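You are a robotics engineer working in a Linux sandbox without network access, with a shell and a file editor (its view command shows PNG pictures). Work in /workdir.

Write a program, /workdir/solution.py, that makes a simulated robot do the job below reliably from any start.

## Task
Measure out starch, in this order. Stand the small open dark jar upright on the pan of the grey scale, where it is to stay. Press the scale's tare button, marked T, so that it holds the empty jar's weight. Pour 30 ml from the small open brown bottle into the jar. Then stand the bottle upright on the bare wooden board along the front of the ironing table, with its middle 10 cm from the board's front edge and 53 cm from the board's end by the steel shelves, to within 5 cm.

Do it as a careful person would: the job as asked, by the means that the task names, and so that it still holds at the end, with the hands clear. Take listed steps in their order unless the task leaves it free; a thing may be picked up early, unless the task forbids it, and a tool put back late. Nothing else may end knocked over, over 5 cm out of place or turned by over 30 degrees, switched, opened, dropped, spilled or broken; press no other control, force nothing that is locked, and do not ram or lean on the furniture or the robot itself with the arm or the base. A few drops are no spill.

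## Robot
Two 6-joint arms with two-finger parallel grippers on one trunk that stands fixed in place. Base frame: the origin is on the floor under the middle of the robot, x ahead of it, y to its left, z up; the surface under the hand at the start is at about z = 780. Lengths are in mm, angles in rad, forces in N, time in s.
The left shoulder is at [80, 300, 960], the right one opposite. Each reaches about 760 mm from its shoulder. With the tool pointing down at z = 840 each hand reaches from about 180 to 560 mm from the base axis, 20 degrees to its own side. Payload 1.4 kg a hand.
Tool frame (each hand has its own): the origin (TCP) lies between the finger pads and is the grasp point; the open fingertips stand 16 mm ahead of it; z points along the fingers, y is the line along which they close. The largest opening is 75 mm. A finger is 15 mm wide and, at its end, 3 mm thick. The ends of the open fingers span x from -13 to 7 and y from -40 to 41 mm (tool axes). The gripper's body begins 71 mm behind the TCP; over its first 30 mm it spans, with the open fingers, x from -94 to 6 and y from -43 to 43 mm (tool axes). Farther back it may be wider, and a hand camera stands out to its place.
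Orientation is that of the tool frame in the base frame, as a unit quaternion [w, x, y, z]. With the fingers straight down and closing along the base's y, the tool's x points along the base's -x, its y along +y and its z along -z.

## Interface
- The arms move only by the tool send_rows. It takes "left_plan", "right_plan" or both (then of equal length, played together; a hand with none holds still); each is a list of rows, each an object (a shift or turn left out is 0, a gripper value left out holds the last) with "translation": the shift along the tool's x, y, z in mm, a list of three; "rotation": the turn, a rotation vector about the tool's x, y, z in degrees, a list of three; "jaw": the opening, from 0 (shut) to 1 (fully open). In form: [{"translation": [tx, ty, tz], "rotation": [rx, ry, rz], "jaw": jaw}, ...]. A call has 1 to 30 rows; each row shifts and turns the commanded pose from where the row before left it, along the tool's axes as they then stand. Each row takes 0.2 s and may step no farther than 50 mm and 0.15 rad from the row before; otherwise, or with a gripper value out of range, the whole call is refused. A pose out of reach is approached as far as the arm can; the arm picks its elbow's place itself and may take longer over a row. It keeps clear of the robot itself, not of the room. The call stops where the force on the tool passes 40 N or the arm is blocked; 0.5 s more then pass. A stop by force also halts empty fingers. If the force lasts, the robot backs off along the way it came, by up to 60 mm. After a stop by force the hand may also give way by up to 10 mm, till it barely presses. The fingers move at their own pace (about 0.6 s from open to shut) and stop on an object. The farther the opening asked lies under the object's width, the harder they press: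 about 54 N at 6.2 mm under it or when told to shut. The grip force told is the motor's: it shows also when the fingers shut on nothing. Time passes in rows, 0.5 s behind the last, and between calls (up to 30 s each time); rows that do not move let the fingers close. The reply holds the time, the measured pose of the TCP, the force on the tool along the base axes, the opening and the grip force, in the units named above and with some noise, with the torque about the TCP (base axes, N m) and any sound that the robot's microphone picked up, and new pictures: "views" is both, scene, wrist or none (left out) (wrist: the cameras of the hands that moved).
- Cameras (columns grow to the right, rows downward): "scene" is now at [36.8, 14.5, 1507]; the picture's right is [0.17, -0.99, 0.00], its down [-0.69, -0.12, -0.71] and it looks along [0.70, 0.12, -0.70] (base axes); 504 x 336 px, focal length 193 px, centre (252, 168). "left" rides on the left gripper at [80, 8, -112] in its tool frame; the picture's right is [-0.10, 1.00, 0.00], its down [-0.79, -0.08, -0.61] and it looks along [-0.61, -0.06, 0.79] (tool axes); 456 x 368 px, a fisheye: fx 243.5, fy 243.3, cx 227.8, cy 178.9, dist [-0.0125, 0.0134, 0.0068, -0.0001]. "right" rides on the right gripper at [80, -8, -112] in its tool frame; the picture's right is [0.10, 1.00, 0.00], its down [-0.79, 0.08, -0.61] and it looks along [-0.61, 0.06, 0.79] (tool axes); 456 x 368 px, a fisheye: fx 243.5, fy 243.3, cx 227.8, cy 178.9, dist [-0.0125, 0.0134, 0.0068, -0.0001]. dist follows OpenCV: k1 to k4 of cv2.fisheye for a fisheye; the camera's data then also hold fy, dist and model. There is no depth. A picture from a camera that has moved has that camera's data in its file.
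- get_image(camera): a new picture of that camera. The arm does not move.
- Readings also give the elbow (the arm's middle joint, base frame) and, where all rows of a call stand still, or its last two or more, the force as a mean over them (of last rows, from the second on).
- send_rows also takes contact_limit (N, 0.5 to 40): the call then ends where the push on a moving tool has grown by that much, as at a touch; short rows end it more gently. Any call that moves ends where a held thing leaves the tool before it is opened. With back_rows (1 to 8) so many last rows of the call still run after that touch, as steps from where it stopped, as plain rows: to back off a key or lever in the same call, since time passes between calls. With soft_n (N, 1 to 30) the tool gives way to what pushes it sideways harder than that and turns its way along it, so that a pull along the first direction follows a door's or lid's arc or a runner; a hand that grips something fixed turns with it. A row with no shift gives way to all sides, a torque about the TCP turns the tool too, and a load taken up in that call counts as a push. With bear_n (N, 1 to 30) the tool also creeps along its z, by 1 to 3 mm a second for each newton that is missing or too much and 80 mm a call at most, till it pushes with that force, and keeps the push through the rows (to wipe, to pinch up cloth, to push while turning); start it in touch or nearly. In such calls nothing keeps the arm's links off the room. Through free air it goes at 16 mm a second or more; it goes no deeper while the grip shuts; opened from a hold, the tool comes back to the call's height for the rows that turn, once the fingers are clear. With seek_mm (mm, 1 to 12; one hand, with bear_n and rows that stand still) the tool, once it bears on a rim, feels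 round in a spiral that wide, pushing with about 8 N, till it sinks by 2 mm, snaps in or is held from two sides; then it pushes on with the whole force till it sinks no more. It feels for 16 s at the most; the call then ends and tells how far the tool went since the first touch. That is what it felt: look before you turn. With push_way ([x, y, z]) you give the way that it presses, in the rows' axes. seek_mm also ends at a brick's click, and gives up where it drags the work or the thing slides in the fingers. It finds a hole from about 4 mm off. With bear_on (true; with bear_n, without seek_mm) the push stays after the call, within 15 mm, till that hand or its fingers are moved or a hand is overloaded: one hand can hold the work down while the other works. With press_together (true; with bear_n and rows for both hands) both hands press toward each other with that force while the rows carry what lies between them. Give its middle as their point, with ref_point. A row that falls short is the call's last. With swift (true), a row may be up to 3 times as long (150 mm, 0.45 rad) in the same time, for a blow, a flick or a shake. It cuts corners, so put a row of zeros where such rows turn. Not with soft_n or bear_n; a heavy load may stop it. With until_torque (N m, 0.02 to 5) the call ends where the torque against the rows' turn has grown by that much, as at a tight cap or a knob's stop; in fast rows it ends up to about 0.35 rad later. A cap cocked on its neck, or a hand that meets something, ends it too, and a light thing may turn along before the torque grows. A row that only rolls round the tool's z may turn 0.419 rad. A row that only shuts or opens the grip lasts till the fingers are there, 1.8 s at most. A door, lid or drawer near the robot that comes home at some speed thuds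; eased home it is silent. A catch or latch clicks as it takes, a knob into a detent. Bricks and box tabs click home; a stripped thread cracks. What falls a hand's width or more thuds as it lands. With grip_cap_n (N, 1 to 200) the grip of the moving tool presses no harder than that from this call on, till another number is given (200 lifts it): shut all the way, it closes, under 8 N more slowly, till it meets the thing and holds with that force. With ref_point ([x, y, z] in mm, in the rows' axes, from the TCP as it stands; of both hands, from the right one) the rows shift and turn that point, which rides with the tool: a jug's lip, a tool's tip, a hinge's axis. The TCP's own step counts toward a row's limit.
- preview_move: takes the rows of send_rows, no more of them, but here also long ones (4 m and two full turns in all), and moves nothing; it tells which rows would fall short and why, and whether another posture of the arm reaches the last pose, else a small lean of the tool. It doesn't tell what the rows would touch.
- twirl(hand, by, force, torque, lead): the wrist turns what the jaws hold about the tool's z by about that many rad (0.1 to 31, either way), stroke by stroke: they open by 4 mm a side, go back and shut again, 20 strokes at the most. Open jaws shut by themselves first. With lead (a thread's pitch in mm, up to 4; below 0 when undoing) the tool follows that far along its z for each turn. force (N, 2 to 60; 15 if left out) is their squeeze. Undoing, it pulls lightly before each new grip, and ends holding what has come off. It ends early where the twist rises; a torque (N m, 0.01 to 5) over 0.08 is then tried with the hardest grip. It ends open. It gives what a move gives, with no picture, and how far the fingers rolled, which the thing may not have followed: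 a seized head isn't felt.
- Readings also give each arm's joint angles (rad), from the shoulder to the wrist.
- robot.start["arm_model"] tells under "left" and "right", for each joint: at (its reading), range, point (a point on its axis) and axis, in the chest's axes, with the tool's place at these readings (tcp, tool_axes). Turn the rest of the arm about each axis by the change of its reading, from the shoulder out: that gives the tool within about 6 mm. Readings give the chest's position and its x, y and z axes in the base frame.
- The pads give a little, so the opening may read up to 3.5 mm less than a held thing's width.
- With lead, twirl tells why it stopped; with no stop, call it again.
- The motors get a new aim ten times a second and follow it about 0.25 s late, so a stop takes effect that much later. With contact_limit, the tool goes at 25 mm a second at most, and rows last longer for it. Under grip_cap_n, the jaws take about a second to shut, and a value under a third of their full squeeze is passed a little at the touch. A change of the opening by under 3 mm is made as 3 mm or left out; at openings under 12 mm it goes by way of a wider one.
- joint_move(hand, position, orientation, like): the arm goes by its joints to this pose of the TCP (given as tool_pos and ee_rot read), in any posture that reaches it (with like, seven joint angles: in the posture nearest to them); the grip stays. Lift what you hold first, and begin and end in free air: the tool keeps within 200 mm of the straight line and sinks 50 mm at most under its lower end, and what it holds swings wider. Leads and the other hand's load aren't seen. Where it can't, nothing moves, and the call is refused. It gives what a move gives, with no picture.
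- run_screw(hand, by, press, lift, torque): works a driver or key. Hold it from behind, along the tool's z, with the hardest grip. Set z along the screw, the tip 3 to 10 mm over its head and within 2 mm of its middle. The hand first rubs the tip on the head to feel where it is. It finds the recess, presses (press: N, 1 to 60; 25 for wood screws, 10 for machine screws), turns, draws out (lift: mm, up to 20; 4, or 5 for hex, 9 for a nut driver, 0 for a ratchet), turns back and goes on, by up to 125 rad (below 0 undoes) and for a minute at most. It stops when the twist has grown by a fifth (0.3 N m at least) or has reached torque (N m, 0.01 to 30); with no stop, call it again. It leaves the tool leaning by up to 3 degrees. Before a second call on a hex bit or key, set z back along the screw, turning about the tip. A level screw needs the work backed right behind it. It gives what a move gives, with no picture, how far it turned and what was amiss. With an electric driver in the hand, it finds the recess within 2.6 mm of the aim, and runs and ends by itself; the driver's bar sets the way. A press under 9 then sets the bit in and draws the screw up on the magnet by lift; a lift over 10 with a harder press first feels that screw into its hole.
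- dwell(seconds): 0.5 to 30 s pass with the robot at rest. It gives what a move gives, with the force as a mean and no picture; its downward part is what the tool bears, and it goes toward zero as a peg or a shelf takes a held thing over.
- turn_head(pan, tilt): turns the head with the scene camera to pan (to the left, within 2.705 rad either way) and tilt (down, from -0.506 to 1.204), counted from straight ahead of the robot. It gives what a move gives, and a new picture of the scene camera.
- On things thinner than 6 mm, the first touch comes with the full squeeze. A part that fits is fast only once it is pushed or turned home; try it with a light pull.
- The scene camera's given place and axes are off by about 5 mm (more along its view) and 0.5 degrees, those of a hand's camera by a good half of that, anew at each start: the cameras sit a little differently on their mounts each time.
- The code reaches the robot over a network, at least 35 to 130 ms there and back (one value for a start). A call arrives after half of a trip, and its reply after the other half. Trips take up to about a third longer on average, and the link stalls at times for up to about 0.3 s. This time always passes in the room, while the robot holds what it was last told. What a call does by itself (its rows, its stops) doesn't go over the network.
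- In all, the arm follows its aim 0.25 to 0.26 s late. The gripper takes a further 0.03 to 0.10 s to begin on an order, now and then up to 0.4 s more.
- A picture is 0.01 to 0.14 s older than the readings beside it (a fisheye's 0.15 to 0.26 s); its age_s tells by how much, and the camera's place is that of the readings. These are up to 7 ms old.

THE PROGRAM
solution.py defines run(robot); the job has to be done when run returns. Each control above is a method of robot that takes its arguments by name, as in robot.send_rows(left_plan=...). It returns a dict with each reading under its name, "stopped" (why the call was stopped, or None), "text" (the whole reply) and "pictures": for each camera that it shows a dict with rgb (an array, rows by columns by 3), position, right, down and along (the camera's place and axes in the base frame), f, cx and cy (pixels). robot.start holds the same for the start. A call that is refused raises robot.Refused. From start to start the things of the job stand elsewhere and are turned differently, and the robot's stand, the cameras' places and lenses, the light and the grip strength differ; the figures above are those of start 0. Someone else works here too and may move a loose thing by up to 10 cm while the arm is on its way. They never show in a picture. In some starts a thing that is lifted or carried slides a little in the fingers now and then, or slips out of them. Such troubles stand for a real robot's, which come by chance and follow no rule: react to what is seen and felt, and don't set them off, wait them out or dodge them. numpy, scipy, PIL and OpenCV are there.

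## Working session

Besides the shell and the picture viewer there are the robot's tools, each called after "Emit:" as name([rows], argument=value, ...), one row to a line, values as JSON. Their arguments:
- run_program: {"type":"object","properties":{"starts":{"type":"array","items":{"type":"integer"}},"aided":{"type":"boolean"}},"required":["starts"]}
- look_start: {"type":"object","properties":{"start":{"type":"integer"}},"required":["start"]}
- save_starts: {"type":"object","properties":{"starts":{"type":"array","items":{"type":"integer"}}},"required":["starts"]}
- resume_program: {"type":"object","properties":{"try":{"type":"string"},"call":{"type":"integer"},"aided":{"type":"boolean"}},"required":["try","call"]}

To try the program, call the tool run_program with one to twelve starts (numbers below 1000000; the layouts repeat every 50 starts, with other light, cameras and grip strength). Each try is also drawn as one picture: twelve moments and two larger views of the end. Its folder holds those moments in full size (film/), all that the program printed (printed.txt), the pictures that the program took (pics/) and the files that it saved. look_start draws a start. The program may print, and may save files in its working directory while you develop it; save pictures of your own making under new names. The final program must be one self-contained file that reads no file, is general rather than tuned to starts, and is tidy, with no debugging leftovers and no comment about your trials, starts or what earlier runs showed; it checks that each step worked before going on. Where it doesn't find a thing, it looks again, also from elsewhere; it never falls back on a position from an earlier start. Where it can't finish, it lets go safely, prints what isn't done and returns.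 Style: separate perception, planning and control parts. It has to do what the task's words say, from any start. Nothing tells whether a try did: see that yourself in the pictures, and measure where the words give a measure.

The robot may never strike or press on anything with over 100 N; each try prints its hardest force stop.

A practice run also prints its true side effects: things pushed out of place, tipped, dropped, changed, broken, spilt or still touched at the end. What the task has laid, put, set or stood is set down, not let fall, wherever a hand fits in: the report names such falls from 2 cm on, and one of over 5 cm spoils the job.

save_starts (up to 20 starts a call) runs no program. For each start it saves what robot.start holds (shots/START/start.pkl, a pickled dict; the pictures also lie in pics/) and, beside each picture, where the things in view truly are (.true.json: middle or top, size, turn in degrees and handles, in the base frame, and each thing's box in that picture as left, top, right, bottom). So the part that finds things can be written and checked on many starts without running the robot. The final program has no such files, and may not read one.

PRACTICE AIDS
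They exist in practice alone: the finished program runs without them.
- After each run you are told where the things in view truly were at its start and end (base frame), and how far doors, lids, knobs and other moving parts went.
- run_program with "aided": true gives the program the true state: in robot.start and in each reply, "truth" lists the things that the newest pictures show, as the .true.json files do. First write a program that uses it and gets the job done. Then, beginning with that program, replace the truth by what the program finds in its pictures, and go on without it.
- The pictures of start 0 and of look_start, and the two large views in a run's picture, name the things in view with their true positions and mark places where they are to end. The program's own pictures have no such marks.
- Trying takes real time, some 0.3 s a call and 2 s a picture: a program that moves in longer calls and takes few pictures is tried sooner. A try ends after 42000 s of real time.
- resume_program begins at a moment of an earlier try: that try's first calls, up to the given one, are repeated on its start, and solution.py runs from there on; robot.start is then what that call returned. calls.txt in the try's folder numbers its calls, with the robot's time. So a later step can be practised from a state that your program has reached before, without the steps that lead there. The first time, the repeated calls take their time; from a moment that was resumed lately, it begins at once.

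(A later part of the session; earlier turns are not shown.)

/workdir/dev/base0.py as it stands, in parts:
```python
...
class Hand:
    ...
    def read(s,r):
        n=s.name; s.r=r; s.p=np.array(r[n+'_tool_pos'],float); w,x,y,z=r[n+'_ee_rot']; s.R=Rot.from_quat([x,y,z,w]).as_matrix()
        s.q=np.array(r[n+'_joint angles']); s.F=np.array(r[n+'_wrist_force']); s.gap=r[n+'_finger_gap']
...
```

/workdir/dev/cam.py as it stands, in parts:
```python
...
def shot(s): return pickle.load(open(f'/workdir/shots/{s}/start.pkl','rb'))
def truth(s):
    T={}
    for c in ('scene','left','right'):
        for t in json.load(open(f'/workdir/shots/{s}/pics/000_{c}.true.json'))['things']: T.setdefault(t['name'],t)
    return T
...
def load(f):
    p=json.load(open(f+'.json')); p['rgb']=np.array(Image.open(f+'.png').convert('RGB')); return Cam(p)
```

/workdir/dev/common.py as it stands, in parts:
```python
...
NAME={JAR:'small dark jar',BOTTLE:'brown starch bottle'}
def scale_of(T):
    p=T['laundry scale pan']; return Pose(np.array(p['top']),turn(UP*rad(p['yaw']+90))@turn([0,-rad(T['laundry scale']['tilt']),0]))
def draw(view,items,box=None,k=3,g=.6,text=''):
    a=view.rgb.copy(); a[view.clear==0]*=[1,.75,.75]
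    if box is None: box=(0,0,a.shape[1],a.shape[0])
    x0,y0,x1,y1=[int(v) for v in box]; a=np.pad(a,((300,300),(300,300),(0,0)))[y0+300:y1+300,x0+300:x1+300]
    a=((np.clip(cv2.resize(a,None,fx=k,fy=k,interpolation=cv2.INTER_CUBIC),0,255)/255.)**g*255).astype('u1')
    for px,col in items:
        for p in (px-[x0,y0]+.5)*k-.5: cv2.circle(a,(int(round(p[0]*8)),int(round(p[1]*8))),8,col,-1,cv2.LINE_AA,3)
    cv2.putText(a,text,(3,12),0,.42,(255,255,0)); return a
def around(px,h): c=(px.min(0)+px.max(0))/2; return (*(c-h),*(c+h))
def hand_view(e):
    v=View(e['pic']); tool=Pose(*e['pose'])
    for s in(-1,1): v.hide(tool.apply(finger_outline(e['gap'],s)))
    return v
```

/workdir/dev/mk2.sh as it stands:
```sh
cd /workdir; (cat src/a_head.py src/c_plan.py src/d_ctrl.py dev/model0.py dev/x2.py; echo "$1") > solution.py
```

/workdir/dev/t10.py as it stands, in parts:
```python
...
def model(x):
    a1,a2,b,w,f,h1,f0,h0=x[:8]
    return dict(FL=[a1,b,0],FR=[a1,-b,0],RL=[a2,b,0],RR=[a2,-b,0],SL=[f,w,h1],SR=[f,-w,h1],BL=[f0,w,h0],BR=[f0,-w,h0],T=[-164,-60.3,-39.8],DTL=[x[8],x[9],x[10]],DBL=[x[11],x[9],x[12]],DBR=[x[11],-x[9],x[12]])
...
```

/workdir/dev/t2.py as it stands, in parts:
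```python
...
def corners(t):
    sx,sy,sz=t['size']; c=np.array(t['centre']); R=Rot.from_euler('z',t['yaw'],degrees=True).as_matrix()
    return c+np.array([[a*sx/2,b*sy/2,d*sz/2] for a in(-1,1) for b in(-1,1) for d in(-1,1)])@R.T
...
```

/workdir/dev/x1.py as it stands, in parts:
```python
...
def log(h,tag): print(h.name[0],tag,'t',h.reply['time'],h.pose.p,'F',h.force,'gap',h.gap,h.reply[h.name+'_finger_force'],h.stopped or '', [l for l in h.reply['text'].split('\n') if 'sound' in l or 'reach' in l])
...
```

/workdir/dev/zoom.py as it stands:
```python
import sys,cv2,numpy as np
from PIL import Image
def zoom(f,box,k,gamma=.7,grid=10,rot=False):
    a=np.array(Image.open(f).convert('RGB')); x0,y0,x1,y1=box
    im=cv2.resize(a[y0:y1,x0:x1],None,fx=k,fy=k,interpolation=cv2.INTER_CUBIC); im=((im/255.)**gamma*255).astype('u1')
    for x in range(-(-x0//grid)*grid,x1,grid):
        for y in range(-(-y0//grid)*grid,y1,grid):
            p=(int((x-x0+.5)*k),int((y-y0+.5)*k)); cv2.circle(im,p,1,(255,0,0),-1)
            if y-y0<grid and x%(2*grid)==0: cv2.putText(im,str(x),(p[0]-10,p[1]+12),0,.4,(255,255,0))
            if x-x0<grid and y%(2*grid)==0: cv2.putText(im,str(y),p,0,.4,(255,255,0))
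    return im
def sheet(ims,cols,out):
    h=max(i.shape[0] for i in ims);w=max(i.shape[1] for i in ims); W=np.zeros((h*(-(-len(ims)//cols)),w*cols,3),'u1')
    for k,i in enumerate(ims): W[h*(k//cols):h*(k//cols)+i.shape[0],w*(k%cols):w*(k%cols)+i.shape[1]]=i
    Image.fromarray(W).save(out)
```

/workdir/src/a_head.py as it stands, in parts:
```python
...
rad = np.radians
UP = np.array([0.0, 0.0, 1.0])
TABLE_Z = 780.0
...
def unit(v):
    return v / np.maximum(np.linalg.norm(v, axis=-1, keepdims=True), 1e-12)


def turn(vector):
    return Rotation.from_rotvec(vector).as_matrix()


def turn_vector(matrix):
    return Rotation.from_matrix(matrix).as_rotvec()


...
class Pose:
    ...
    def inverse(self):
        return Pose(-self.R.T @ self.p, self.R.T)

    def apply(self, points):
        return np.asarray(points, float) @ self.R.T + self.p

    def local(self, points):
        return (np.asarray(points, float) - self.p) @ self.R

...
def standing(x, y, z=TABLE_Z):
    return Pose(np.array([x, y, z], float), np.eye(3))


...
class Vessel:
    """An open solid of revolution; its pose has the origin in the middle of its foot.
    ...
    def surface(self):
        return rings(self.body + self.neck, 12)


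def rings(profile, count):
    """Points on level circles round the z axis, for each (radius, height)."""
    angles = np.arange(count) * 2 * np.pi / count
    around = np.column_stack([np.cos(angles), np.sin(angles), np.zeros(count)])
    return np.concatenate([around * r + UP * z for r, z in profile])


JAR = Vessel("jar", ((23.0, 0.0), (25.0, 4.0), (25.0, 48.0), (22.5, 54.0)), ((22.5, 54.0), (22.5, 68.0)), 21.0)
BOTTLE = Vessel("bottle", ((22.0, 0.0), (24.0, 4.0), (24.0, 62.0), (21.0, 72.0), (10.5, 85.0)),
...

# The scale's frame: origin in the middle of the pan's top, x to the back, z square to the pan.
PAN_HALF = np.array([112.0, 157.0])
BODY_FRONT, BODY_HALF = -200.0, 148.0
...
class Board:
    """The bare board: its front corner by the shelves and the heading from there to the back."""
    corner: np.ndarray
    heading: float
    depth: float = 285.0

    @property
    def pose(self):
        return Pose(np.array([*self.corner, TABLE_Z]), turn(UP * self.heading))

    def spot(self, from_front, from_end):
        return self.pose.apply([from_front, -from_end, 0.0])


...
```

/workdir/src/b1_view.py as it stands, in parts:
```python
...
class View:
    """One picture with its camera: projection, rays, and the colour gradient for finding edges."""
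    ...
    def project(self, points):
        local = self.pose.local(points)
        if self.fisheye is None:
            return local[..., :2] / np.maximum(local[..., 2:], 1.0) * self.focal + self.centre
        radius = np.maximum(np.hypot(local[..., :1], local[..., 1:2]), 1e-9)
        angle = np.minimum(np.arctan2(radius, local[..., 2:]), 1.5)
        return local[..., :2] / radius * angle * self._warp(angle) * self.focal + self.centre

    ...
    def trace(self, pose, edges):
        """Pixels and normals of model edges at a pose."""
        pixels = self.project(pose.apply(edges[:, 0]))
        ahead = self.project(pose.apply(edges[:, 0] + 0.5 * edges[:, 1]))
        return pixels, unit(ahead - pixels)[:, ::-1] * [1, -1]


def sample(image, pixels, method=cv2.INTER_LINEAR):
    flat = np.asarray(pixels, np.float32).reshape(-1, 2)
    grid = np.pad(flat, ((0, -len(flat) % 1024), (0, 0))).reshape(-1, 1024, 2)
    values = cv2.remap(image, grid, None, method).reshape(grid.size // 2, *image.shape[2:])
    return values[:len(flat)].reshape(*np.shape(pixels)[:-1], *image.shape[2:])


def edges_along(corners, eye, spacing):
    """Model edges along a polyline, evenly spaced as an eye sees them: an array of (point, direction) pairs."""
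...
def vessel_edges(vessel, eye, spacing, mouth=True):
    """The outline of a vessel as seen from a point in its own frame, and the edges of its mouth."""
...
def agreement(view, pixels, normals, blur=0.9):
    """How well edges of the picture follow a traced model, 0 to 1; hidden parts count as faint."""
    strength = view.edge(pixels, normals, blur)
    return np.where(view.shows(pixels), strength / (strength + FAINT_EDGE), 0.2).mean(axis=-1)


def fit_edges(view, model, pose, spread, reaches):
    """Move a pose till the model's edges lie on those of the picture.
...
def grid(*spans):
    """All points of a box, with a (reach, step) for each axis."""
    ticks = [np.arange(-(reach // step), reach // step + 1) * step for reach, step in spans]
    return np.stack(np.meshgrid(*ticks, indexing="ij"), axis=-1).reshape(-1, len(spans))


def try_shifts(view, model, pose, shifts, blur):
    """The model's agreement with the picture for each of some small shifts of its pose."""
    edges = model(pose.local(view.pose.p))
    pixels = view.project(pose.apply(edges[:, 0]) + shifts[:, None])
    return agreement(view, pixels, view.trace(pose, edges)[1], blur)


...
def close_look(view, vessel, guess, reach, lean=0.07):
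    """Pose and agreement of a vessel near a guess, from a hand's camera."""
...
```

View /workdir/v/a.png

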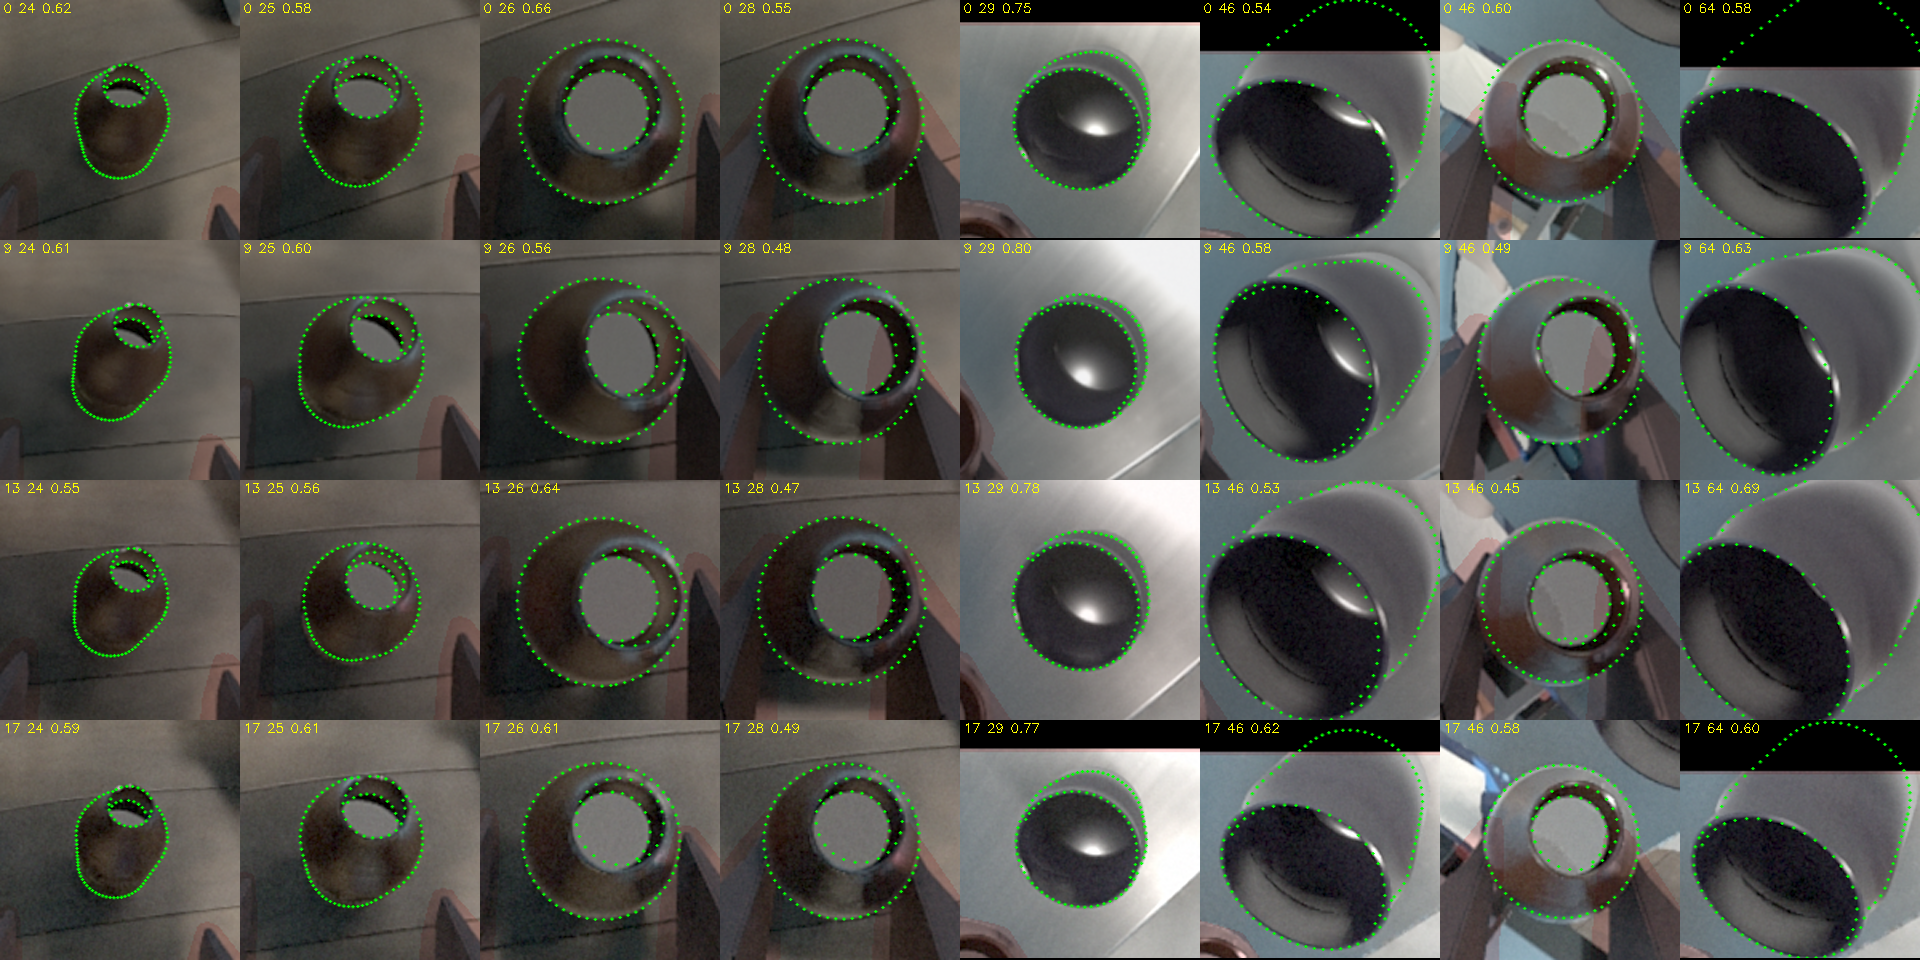

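```bash
cd /workdir/dev; cat > t14.py <<'E'
from common import *
name=sys.argv[1]
D=pickle.load(open('fits.pkl','rb')); LL={s:pickle.load(open(f'../runs/005_start{s}/log.pkl','rb')) for s in(0,9,13,17)}
items=[]
for s,i,n,p,R,a in D:
    e=LL[s][i]
    if n!=name: continue
    held=e['gap']<60
    if name=='jar' and held and e['tag']!='prepour': continue
    if name=='bottle' and held and e['cam']=='left': continue
    if e['tag'].startswith(('pre ','after','over','shut')): continue
    items.append([View(e['pic']) if held else hand_view(e),Pose(p,R)])
del LL
def make(x):
    if name=='jar': return Vessel('jar',((x[0],0),(25.,x[1]),(25.,x[2]),(x[3],x[4])),((x[3],x[4]),(x[3],x[6])),x[5])
    return Vessel('bottle',((x[0],0),(24.,x[1]),(24.,x[2]),(x[3],x[4]),(x[5],x[6])),((x[5],x[6]),(x[5],x[8])),x[7])
x=np.array([23,4,48,22.5,54,21,68.] if name=='jar' else [22,4,62,21,72,10.5,85,9.3,98.]); st=np.array([1,1.5,1.5,.25,1.5,.3,.4] if name=='jar' else [1,1.5,2,.5,1,.25,1,.25,.5])
def ev(x,keep=False):
    V=make(x); t=0; c=standing(0,0,V.height/2)
    for it in items:
        v,P=it
        Q,a=fit_edges(v,lambda eye: vessel_edges(V,eye+c.p,2.5)-[c.p,0*UP],P@c,[10,10,10,.07,.07,0],(3,2,2)); Q=Q@c.inverse()
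        px,n=v.trace(Q,vessel_edges(V,Q.local(v.pose.p),.7)); t+=agreement(v,px,n)
        if keep: it[1]=Q
    return t/len(items)
print(len(items))
for r in range(4):
    b=ev(x,True); b=ev(x)
    for k in range(len(x)):
        for sg in(1,-1):
            moved=False
            while True:
                y=x.copy(); y[k]+=sg*st[k]; c=ev(y)
                if c>b: b,x,moved=c,y,True
                else: break
            if moved: break
    print(r,b,np.round(x,2).tolist(),flush=True); st=st*(.6 if r else 1)
E
export OMP_NUM_THREADS=1; (python3 t14.py jar > j.txt 2>&1 &) ; timeout 560 python3 t14.py bottle; cat j.txt
```

```text
40
0 0.6534188457873925 [23.0, 13.0, 60.0, 19.5, 72.0, 10.0, 85.0, 9.55, 98.5]
1 0.6573638765094052 [22.0, 16.0, 60.0, 19.5, 72.0, 10.0, 84.0, 9.55, 98.5]
2 0.6595477715404795 [21.4, 15.1, 60.0, 19.5, 72.6, 10.15, 84.0, 9.55, 98.5]
3 0.6613081333585928 [21.04, 15.64, 60.0, 19.68, 72.24, 10.15, 84.0, 9.55, 98.32]
20
0 0.7847458259899367 [25.0, 1.0, 48.0, 22.25, 52.5, 21.0, 68.0]
1 0.7844252791082865 [25.0, 4.0, 48.0, 22.25, 52.5, 21.0, 68.0]
2 0.7870728497692409 [24.4, 5.8, 47.1, 22.25, 52.5, 21.18, 68.0]
3 0.7870928285556655 [24.4, 6.34, 47.1, 22.25, 52.5, 21.18, 68.14]
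```

```bash
cd /workdir; python3 - <<'E'
s=open('src/a_head.py').read()
a=s.index('JAR = Vessel('); b=s.index('# The scale\'s frame')
s=s[:a]+'''JAR = Vessel("jar", ((24.4, 0.0), (25.0, 5.0), (25.0, 47.2), (22.3, 52.5)), ((22.3, 52.5), (22.3, 68.0)), 21.2)
BOTTLE = Vessel("bottle", ((21.2, 0.0), (24.0, 15.5), (24.0, 60.0), (19.7, 72.2), (10.2, 84.0)),
                ((10.2, 84.0), (10.2, 98.2)), 9.5)

'''+s[b:]
open('src/a_head.py','w').write(s)
E
cd dev; cat > t15.py <<'E'
from common import *
ims=[]
for s,i,V in ((9,17,BOTTLE),(17,21,BOTTLE),(13,26,BOTTLE),(9,7,JAR)):
    e=pickle.load(open(f'../runs/005_start{s}/log.pkl','rb'))[i]; v=hand_view(e); P=standing(*(np.array(e['truth'][NAME[V]]['centre'])-UP*V.height/2))
    Q,a=close_look(v,V,P,22); px=v.trace(Q,vessel_edges(V,Q.local(v.pose.p),4))[0]
    ims.append(draw(v,[(px,(0,255,0))],around(px,np.array([55,100])),4.4,.5,text='%d %d %.2f'%(s,i,a)))
sheet(ims,4,'../v/a.png')
E
python3 t15.py
```

```text
(no output)
```

View /workdir/v/a.png

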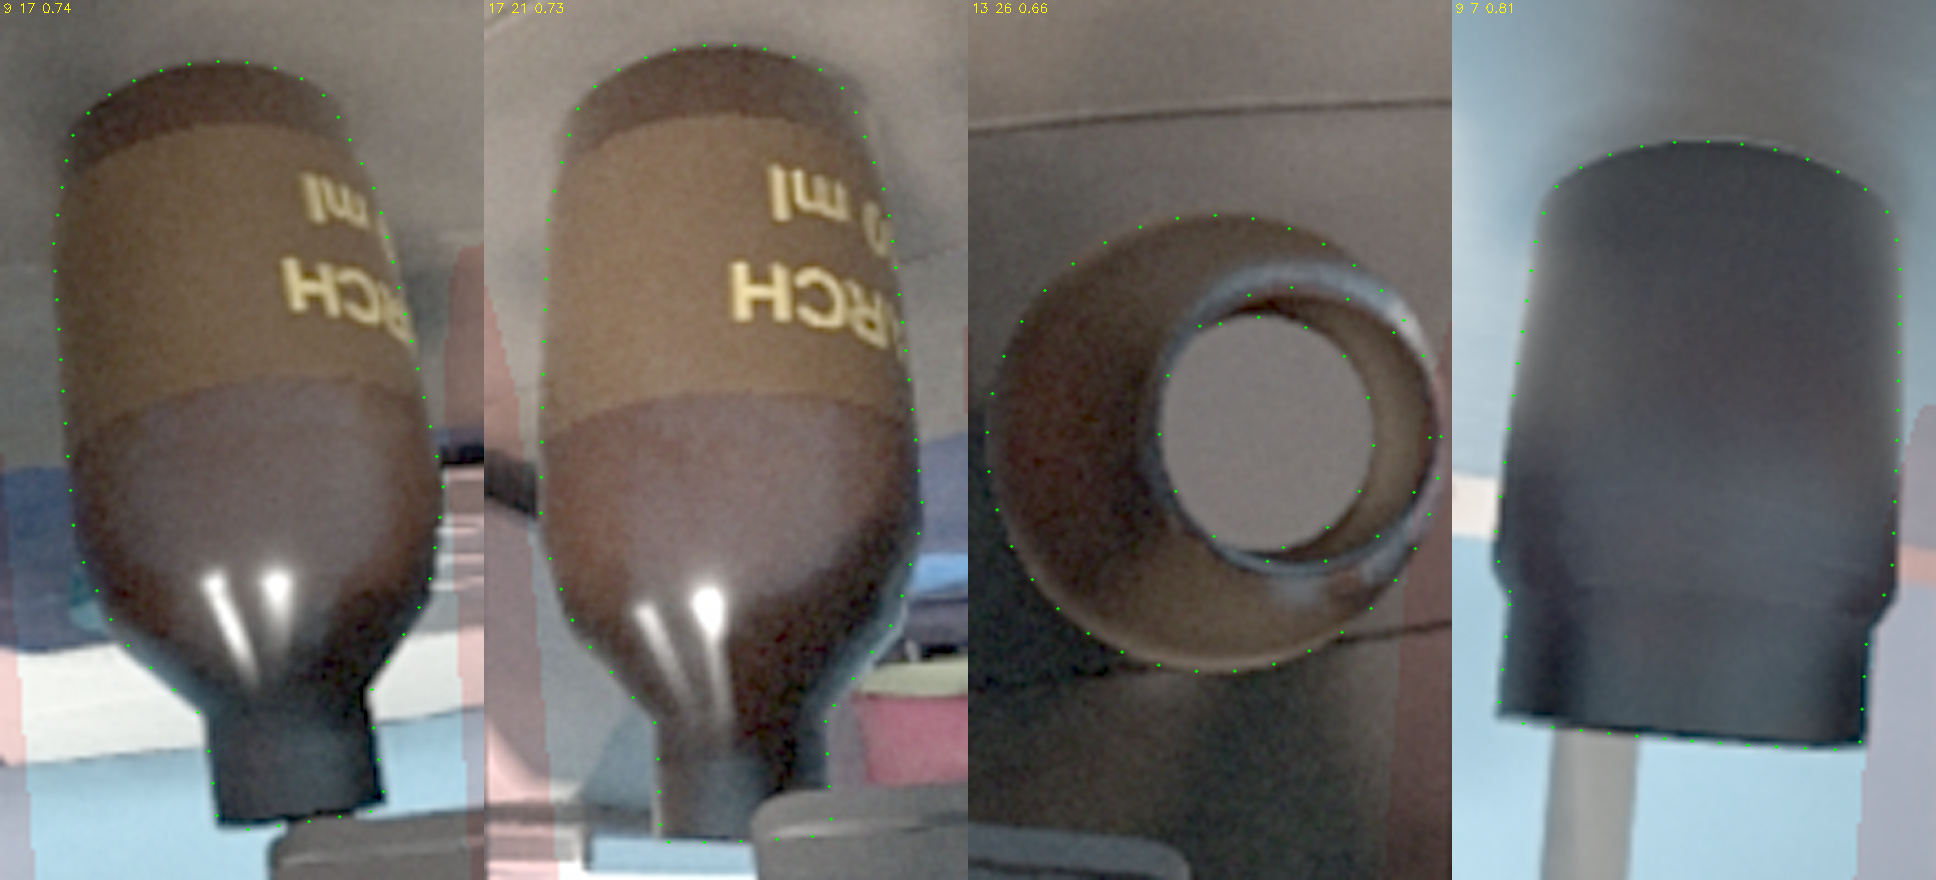

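```bash
cd /workdir; sed -i 's/((21.2, 0.0), (24.0, 15.5),/((22.0, 0.0), (24.0, 11.0),/' src/a_head.py; python3 - <<'E'
s=open('src/b1_view.py').read()
a=s.index('def try_shifts')
s=s[:a]+'''def search(view, model, poses, shifts, blur, count, apart):
    """The few poses where a model agrees best with the picture, of all given poses with all small shifts."""
    scores = []
    for pose in poses:
        edges = model(pose.local(view.pose.p))
        pixels = view.project(pose.apply(edges[:, 0]) + shifts[:, None])
        scores.append(agreement(view, pixels, view.trace(pose, edges)[1], blur))
    scores, places = np.concatenate(scores), np.concatenate([pose.p + shifts for pose in poses])
    found = []
    while len(found) < count and scores.max() > 0.0:
        best = scores.argmax()
        found.append(Pose(places[best], poses[best // len(shifts)].R))
        scores[np.linalg.norm(places - places[best], axis=1) < apart] = 0.0
    return found


def best_of(fits):
    return max(fits, key=lambda fit: fit[1], default=(None, 0.0))


'''
open('src/b1_view.py','w').write(s)
E
cat > src/b2_find.py <<'E'
def level_shifts(reach, step):
    return grid((reach, step), (reach, step), (0, 1))


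def board_edges(eye):
    deep, long = Board.depth, Board.length
    ends = [edges_along([[0, y, 0], [deep, y, 0]], eye, 8.0) for y in (0, -long)]
    sides = [edges_along([[x, 0, 0], [x, -long, 0]], eye, 16.0) for x in (0, deep)]
    return np.concatenate(ends + sides)


def find_board(view):
    """The bare board, by its front edge, its ends and the edge of the cloth behind it."""
    poses = [Pose(np.array([300.0 + x, 650.0 + y, TABLE_Z]), turn(UP * heading))
             for x, y, heading in grid((105, 105), (210, 105), (rad(10.1), rad(1.25)))]
    guesses = search(view, board_edges, poses, level_shifts(49, 7), 1.5, 5, 15.0)
    pose, score = best_of(fit_edges(view, board_edges, guess, [15, 15, 0, 0, 0, 0.03], (4, 3, 2)) for guess in guesses)
    return Board(pose.p[:2], np.arctan2(pose.R[1, 0], pose.R[0, 0])), score


def mirrored(corners):
    """A polyline across the scale, from its left half."""
    return [*corners, *([x, -y, z] for x, y, z in corners[::-1])]


PAN_LINE = mirrored([[PAN_HALF[0], 0, 0], [*PAN_HALF, 0], [-PAN_HALF[0], PAN_HALF[1], 0]])
BODY_LINE = mirrored([[-128, BODY_HALF, -21], [BODY_FRONT, BODY_HALF, -64], [BODY_FRONT, BODY_HALF, -92]])
DISPLAY_LINE = mirrored([[153, 0, 311], [153, 87, 311], [142, 87, 213]])


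def scale_edges(eye):
    return np.concatenate([edges_along(line, eye, 10.0) for line in (PAN_LINE, BODY_LINE, DISPLAY_LINE)])


def find_scale(view, board):
    """The scale, which stands with its front feet on the board and its rear ones on the padded cloth."""
    lean = turn([0.0, -rad(3.0), 0.0])
    poses = [Pose(board.spot(370.0 + x, 700.0 + y) + UP * PAN_HEIGHT, turn(UP * (board.heading + heading)) @ lean)
             for x, y, heading in grid((110, 110), (440, 110), (rad(20.1), rad(4.0)))]
    guesses = search(view, scale_edges, poses, level_shifts(50, 10), 2.0, 3, 25.0)
    return best_of(fit_edges(view, scale_edges, guess, [20, 20, 1.5, 0.003, 0.01, 0.07], (5, 3, 2, 2)) for guess in guesses)


E
sed -i 's/^BODY_FRONT, BODY_HALF = .*/&\nPAN_HEIGHT = 114.0/; s/    depth: float = 285.0/    depth = 285.0\n    length = 1260.0/' src/a_head.py
cd dev; cat >> common.py <<'E'
def scenes(starts=range(30),surveys=True):
    for s in starts: yield s,cam.shot(s)['pictures']['scene'],cam.truth(s)
    if surveys:
        for s in(0,9,13,17): yield s,pickle.load(open(f'../runs/005_start{s}/log.pkl','rb'))[0]['pic'],cam.truth(s)
E
cat > t16.py <<'E'
from common import *
ims=[]
for s,p,T in scenes():
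    v=View(p); t=time.time(); B,a=find_board(v); t1=time.time(); S,b=find_scale(v,B); St=scale_of(T); c=T['bare front board']['top']
    print(s,'board',B.corner-[c[0]-140,c[1]+630],'%.1f %.2f %.1fs'%(np.degrees(B.heading),a,t1-t),'goal',B.spot(100,530)[:2]-[c[0]-40,c[1]+100],'scale',S.p-St.p,np.degrees(turn_vector(St.R.T@S.R)),'%.2f %.1fs'%(b,time.time()-t1))
    ims.append(draw(v,[(v.trace(B.pose,board_edges(B.pose.local(v.pose.p)))[0],(0,255,0)),(v.trace(S,scale_edges(S.local(v.pose.p)))[0],(255,0,0))],None,2))
sheet(ims[-4:],2,'../v/a.png')
E
python3 t16.py
```

```text
0 board [   1.6 -148.3] 0.2 0.36 1.6s goal [   3.3 -148. ] scale [ 9.7 -0.4  3. ] [-0.  -0.6  0.8] 0.63 1.0s
1 board [  -4.7 -111.2] 0.4 0.32 1.6s goal [  -1.  -110.5] scale [6.3 6.8 2.9] [-0.  -1.6  0.8] 0.65 1.1s
2 board [ -11.6 -186.2] -0.2 0.30 1.7s goal [ -13.9 -186.6] scale [-13.6  -1.2  -0.8] [0.  0.1 0.6] 0.61 1.1s
3 board [  -5.6 -150.3] 0.8 0.35 1.6s goal [   2.  -148.8] scale [10.6  3.6  0.2] [-0.1 -0.4  1.2] 0.61 1.1s
4 board [ -17.8 -145.7] -0.4 0.40 1.7s goal [ -21.1 -146.3] scale [-15.   10.2  -3. ] [0.1 0.8 0. ] 0.68 1.1s
5 board [ 3.2 51.5] -0.3 0.34 1.6s goal [ 0.2 51. ] scale [3.7 1.7 0.1] [-0.1  0.2 -0.7] 0.69 1.1s
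6 board [-81.3 -81.3] -0.3 0.32 1.6s goal [-83.8 -81.7] scale [8.3 1.7 4.3] [-0.  -1.3  0.6] 0.62 1.1s
7 board [ 8.  47.6] -0.0 0.31 1.6s goal [ 8.  47.6] scale [14.6  5.8  3.5] [-0.  -1.7  0.3] 0.65 1.1s
8 board [-100.5 -252.8] 0.6 0.38 1.8s goal [ -94.7 -251.7] scale [-6.8 11.5 -1.8] [-0.4  0.3  0.7] 0.69 1.1s
9 board [-17.9 -89.2] 0.5 0.37 1.8s goal [-13.  -88.3] scale [-5.3  6.5  0.8] [-0.1  0.5  1.1] 0.67 1.1s
10 board [  2.6 -85.8] 0.5 0.32 1.6s goal [  7.3 -84.9] scale [ 1.8 10.   3.1] [-0.   0.2  0.9] 0.70 1.0s
11 board [  0.3 -95.3] -0.3 0.34 1.6s goal [ -2.7 -95.9] scale [  2.3 -11.3   2.1] [-0.1  0.1  0. ] 0.70 1.0s
12 board [ -6.8 -71.8] 1.1 0.32 1.7s goal [  3.4 -69.8] scale [ 0.2 13.1  1.6] [0.  0.1 0.9] 0.65 1.1s
13 board [-13.6 159.4] 0.2 0.38 1.8s goal [-12.1 159.7] scale [-3.9  0.8  1.2] [0.  0.1 0.3] 0.67 1.1s
14 board [  11.2 -100.3] 0.0 0.36 1.5s goal [  11.5 -100.2] scale [4.8 4.9 6.3] [-0.  -1.1  0. ] 0.70 1.0s
15 board [ -14.4 -149. ] 0.5 0.33 1.5s goal [ -10.2 -148.2] scale [-7.2  6.2  1.5] [-0.   0.   1.2] 0.70 1.0s
16 board [ 0.7 -6.2] -0.3 0.35 1.5s goal [-2.1 -6.7] scale [-2.2 -5.   2.8] [ 0.1 -0.4 -0.1] 0.69 1.1s
17 board [-4.1 -2.9] 0.0 0.37 1.5s goal [-3.9 -2.9] scale [-0.3  1.2  2.5] [-0.2 -0.6  0.2] 0.68 1.0s
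18 board [  -0. -150.] -0.0 0.37 1.5s goal [  -0.3 -150.1] scale [5.2 7.3 2.9] [-0.2 -0.6 -0.2] 0.70 1.0s
19 board [  1.5 156.6] -0.4 0.36 1.5s goal [ -2.4 155.9] scale [ 1.2 -0.7  2.8] [-0.1 -0.6 -0. ] 0.68 1.0s
20 board [ -7.2 -62.6] 0.2 0.35 1.4s goal [ -5.1 -62.2] scale [1.1 4.3 1.7] [-0.2  0.1  0.7] 0.64 1.0s
21 board [ -3.7 -79.6] -0.4 0.35 1.5s goal [ -7.3 -80.2] scale [-6.9 -2.6  3.3] [-0.2 -0.7  0.5] 0.67 1.0s
22 board [ 7.2 -2.7] -0.5 0.33 1.6s goal [ 2.5 -3.6] scale [11.   4.  -2.5] [0.  0.3 0. ] 0.54 1.1s
23 board [  5.2 -84.9] -0.3 0.33 1.8s goal [  2.2 -85.4] scale [ 7.3  4.4 -1.1] [-0.4  0.2 -0.7] 0.68 1.1s
24 board [ -10.4 -136.5] -0.0 0.38 1.7s goal [ -10.6 -136.5] scale [-6.2 10.8  1.9] [ 0.1 -0.1  0.2] 0.69 1.1s
25 board [  -9.5 -202.2] 1.4 0.34 1.6s goal [   3.7 -199.6] scale [-3.3 16.5 -2.6] [-0.   0.6  0.7] 0.64 1.0s
26 board [-3.9 -6.2] 0.4 0.38 1.5s goal [-0.4 -5.5] scale [-6.7 -0.6  3.5] [-0.1 -1.6  1.1] 0.74 1.0s
27 board [ 3.9 13.8] -0.3 0.37 1.5s goal [ 1.2 13.3] scale [4.6 8.6 2.5] [ 0.1 -0.3  0. ] 0.69 1.0s
28 board [ 11.3 268. ] 0.6 0.32 1.5s goal [ 17.1 269.1] scale [19.6 -8.5 -1.1] [-0.3 -0.4  0. ] 0.67 1.0s
29 board [-8.  61.2] -0.1 0.32 1.5s goal [-8.7 61. ] scale [-6.7  7.3  3.7] [-0.1  0.1 -0. ] 0.67 1.0s
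0 board [  0.2 -17.9] 0.3 0.47 1.5s goal [  2.8 -17.4] scale [ 8.5 -0.8  4.6] [-0.1 -0.1  1.1] 0.72 1.1s
9 board [-17. -11.] 0.5 0.52 1.6s goal [-12.2 -10. ] scale [-3.1  4.9  0.2] [-0.   0.4  1.6] 0.69 1.0s
13 board [-11.3 -12.7] 0.1 0.50 1.5s goal [-10.1 -12.5] scale [-3.4 -1.2  1.5] [-0.1  0.2  1.1] 0.71 1.0s
17 board [-3.2 -2.8] -0.1 0.56 1.5s goal [-3.8 -3. ] scale [-0.7  1.6  2.6] [-0.2 -0.7  0.2] 0.74 1.0s
```

View /workdir/v/a.png

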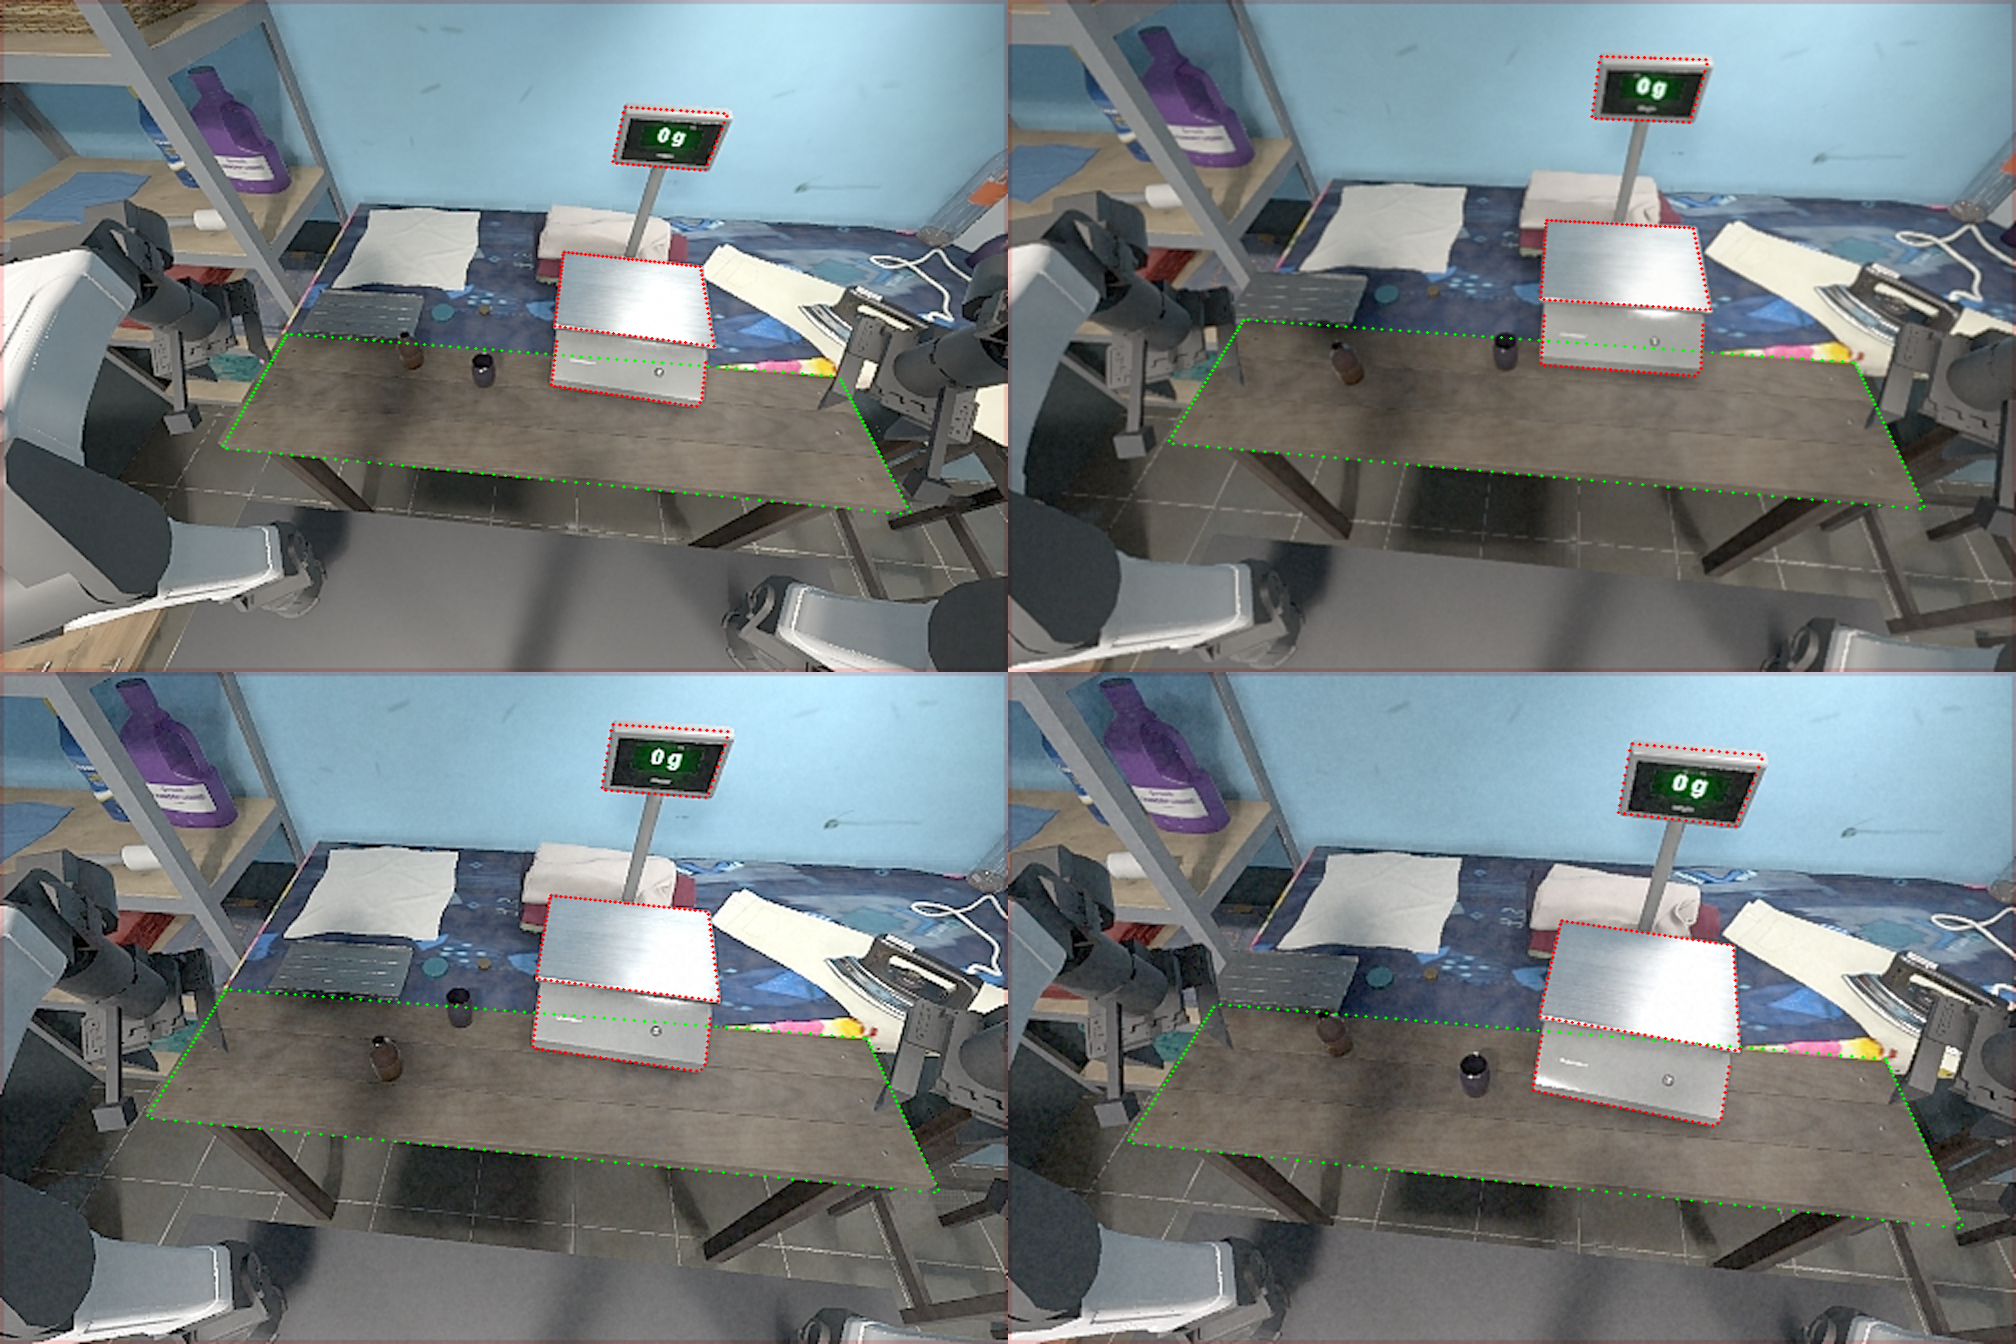

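```bash
cd /workdir; cat >> src/b2_find.py <<'E'
def fit_vessel(view, vessel, guess, spread, spacing, reaches):
    """Fit a vessel's outline, turning it about its middle."""
    middle = standing(0.0, 0.0, vessel.height / 2)
    pose, score = fit_edges(view, lambda eye: vessel_edges(vessel, eye + middle.p, spacing) - [middle.p, 0 * UP],
                            guess @ middle, spread, reaches)
    return pose @ middle.inverse(), score


def tint(view, vessel, pose):
    """Mean tone of a vessel's side that faces the camera."""
    skin = rings([(vessel.radius, z) for z in np.linspace(8.0, 0.66 * vessel.height, 6)], 36)
    facing = unit(skin[:, :2]) @ unit(pose.local(view.pose.p)[:2]) > 0.7
    return sample(view.tone, view.project(pose.apply(skin[facing]))).mean(axis=0)


def far_candidates(view, vessel, cells):
    """Places where the picture shows a vessel's outline, among the cells of a surface."""
    guesses = search(view, lambda eye: vessel_edges(vessel, eye, 6.0, mouth=False), cells,
                     level_shifts(48, 4) @ cells[0].R.T, 0.9, 8, 25.0)
    return [(g, float(agreement(view, *view.trace(g, vessel_edges(vessel, g.local(view.pose.p), 3.0, mouth=False))))) for g in guesses]


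def close_look(view, vessel, guess, reach, lean=0.07):
    """Pose and agreement of a vessel near a guess, from a hand's camera."""
    middle = guess.apply(UP * vessel.height / 2)
    look = unit(middle - view.pose.p)
    across = unit(np.cross(look, view.pose.R[:, 1]))
    step = np.linalg.norm(middle - view.pose.p) / 100.0
    shifts = grid((reach, step), (reach, step), (min(reach, 18.0), 3.5 * step)) @ [across, np.cross(look, across), look]
    guesses = search(view, lambda eye: vessel_edges(vessel, eye, 4.5), [guess], shifts, 1.6, 4, 3.8 * step)
    return best_of(fit_vessel(view, vessel, g, [10, 10, 10, lean, lean, 0], 2.5, (6, 4, 3, 2, 2)) for g in guesses)


E
cd dev; cat > t17.py <<'E'
from common import *
import matplotlib; matplotlib.use('Agg'); import matplotlib.pyplot as plt
R=[]
for s,p,T in scenes():
    v=View(p); c=T['bare front board']['top']; B=Board(np.array([c[0]-140,c[1]+630.]),0.)
    wood=np.median(sample(v.tone,v.project(B.pose.apply(grid((80,10),(400,10),(0,1))+[110,-630,0]))),axis=0)
    cells=[standing(*B.spot(x,y)) for x in(50,150,250,350) for y in np.arange(80,1200,100)]
    for V in(JAR,BOTTLE):
        tr=np.array(T[NAME[V]]['centre']); ot=np.array(T[NAME[JAR if V is BOTTLE else BOTTLE]]['centre'])
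        for g,a in far_candidates(v,V,cells):
            t=tint(v,V,g)-wood; R.append((s,V is BOTTLE,1 if np.hypot(*(g.p-tr)[:2])<25 else 2 if np.hypot(*(g.p-ot)[:2])<35 else 0,a,t[1],t[0]-t[1],t[2]-t[1]))
R=np.array(R); f,ax=plt.subplots(2,3,figsize=(16,9))
for b in(0,1):
    r=R[R[:,1]==b]; col=[('k','g','r')[int(k)] for k in r[:,2]]; print(b,(r[:,2]==1).sum())
    ax[b,0].scatter(r[:,3],r[:,4],c=col,s=9); ax[b,1].scatter(r[:,5],r[:,6],c=col,s=9); ax[b,2].scatter(r[:,0],r[:,3],c=col,s=9)
plt.tight_layout(); plt.savefig('../v/a.png',dpi=90)
E
python3 t17.py
```

```text
Traceback (most recent call last):
  File "/workdir/dev/t17.py", line 2, in <module>
    import matplotlib; matplotlib.use('Agg'); import matplotlib.pyplot as plt
    ^^^^^^^^^^^^^^^^^
ModuleNotFoundError: No module named 'matplotlib'
```

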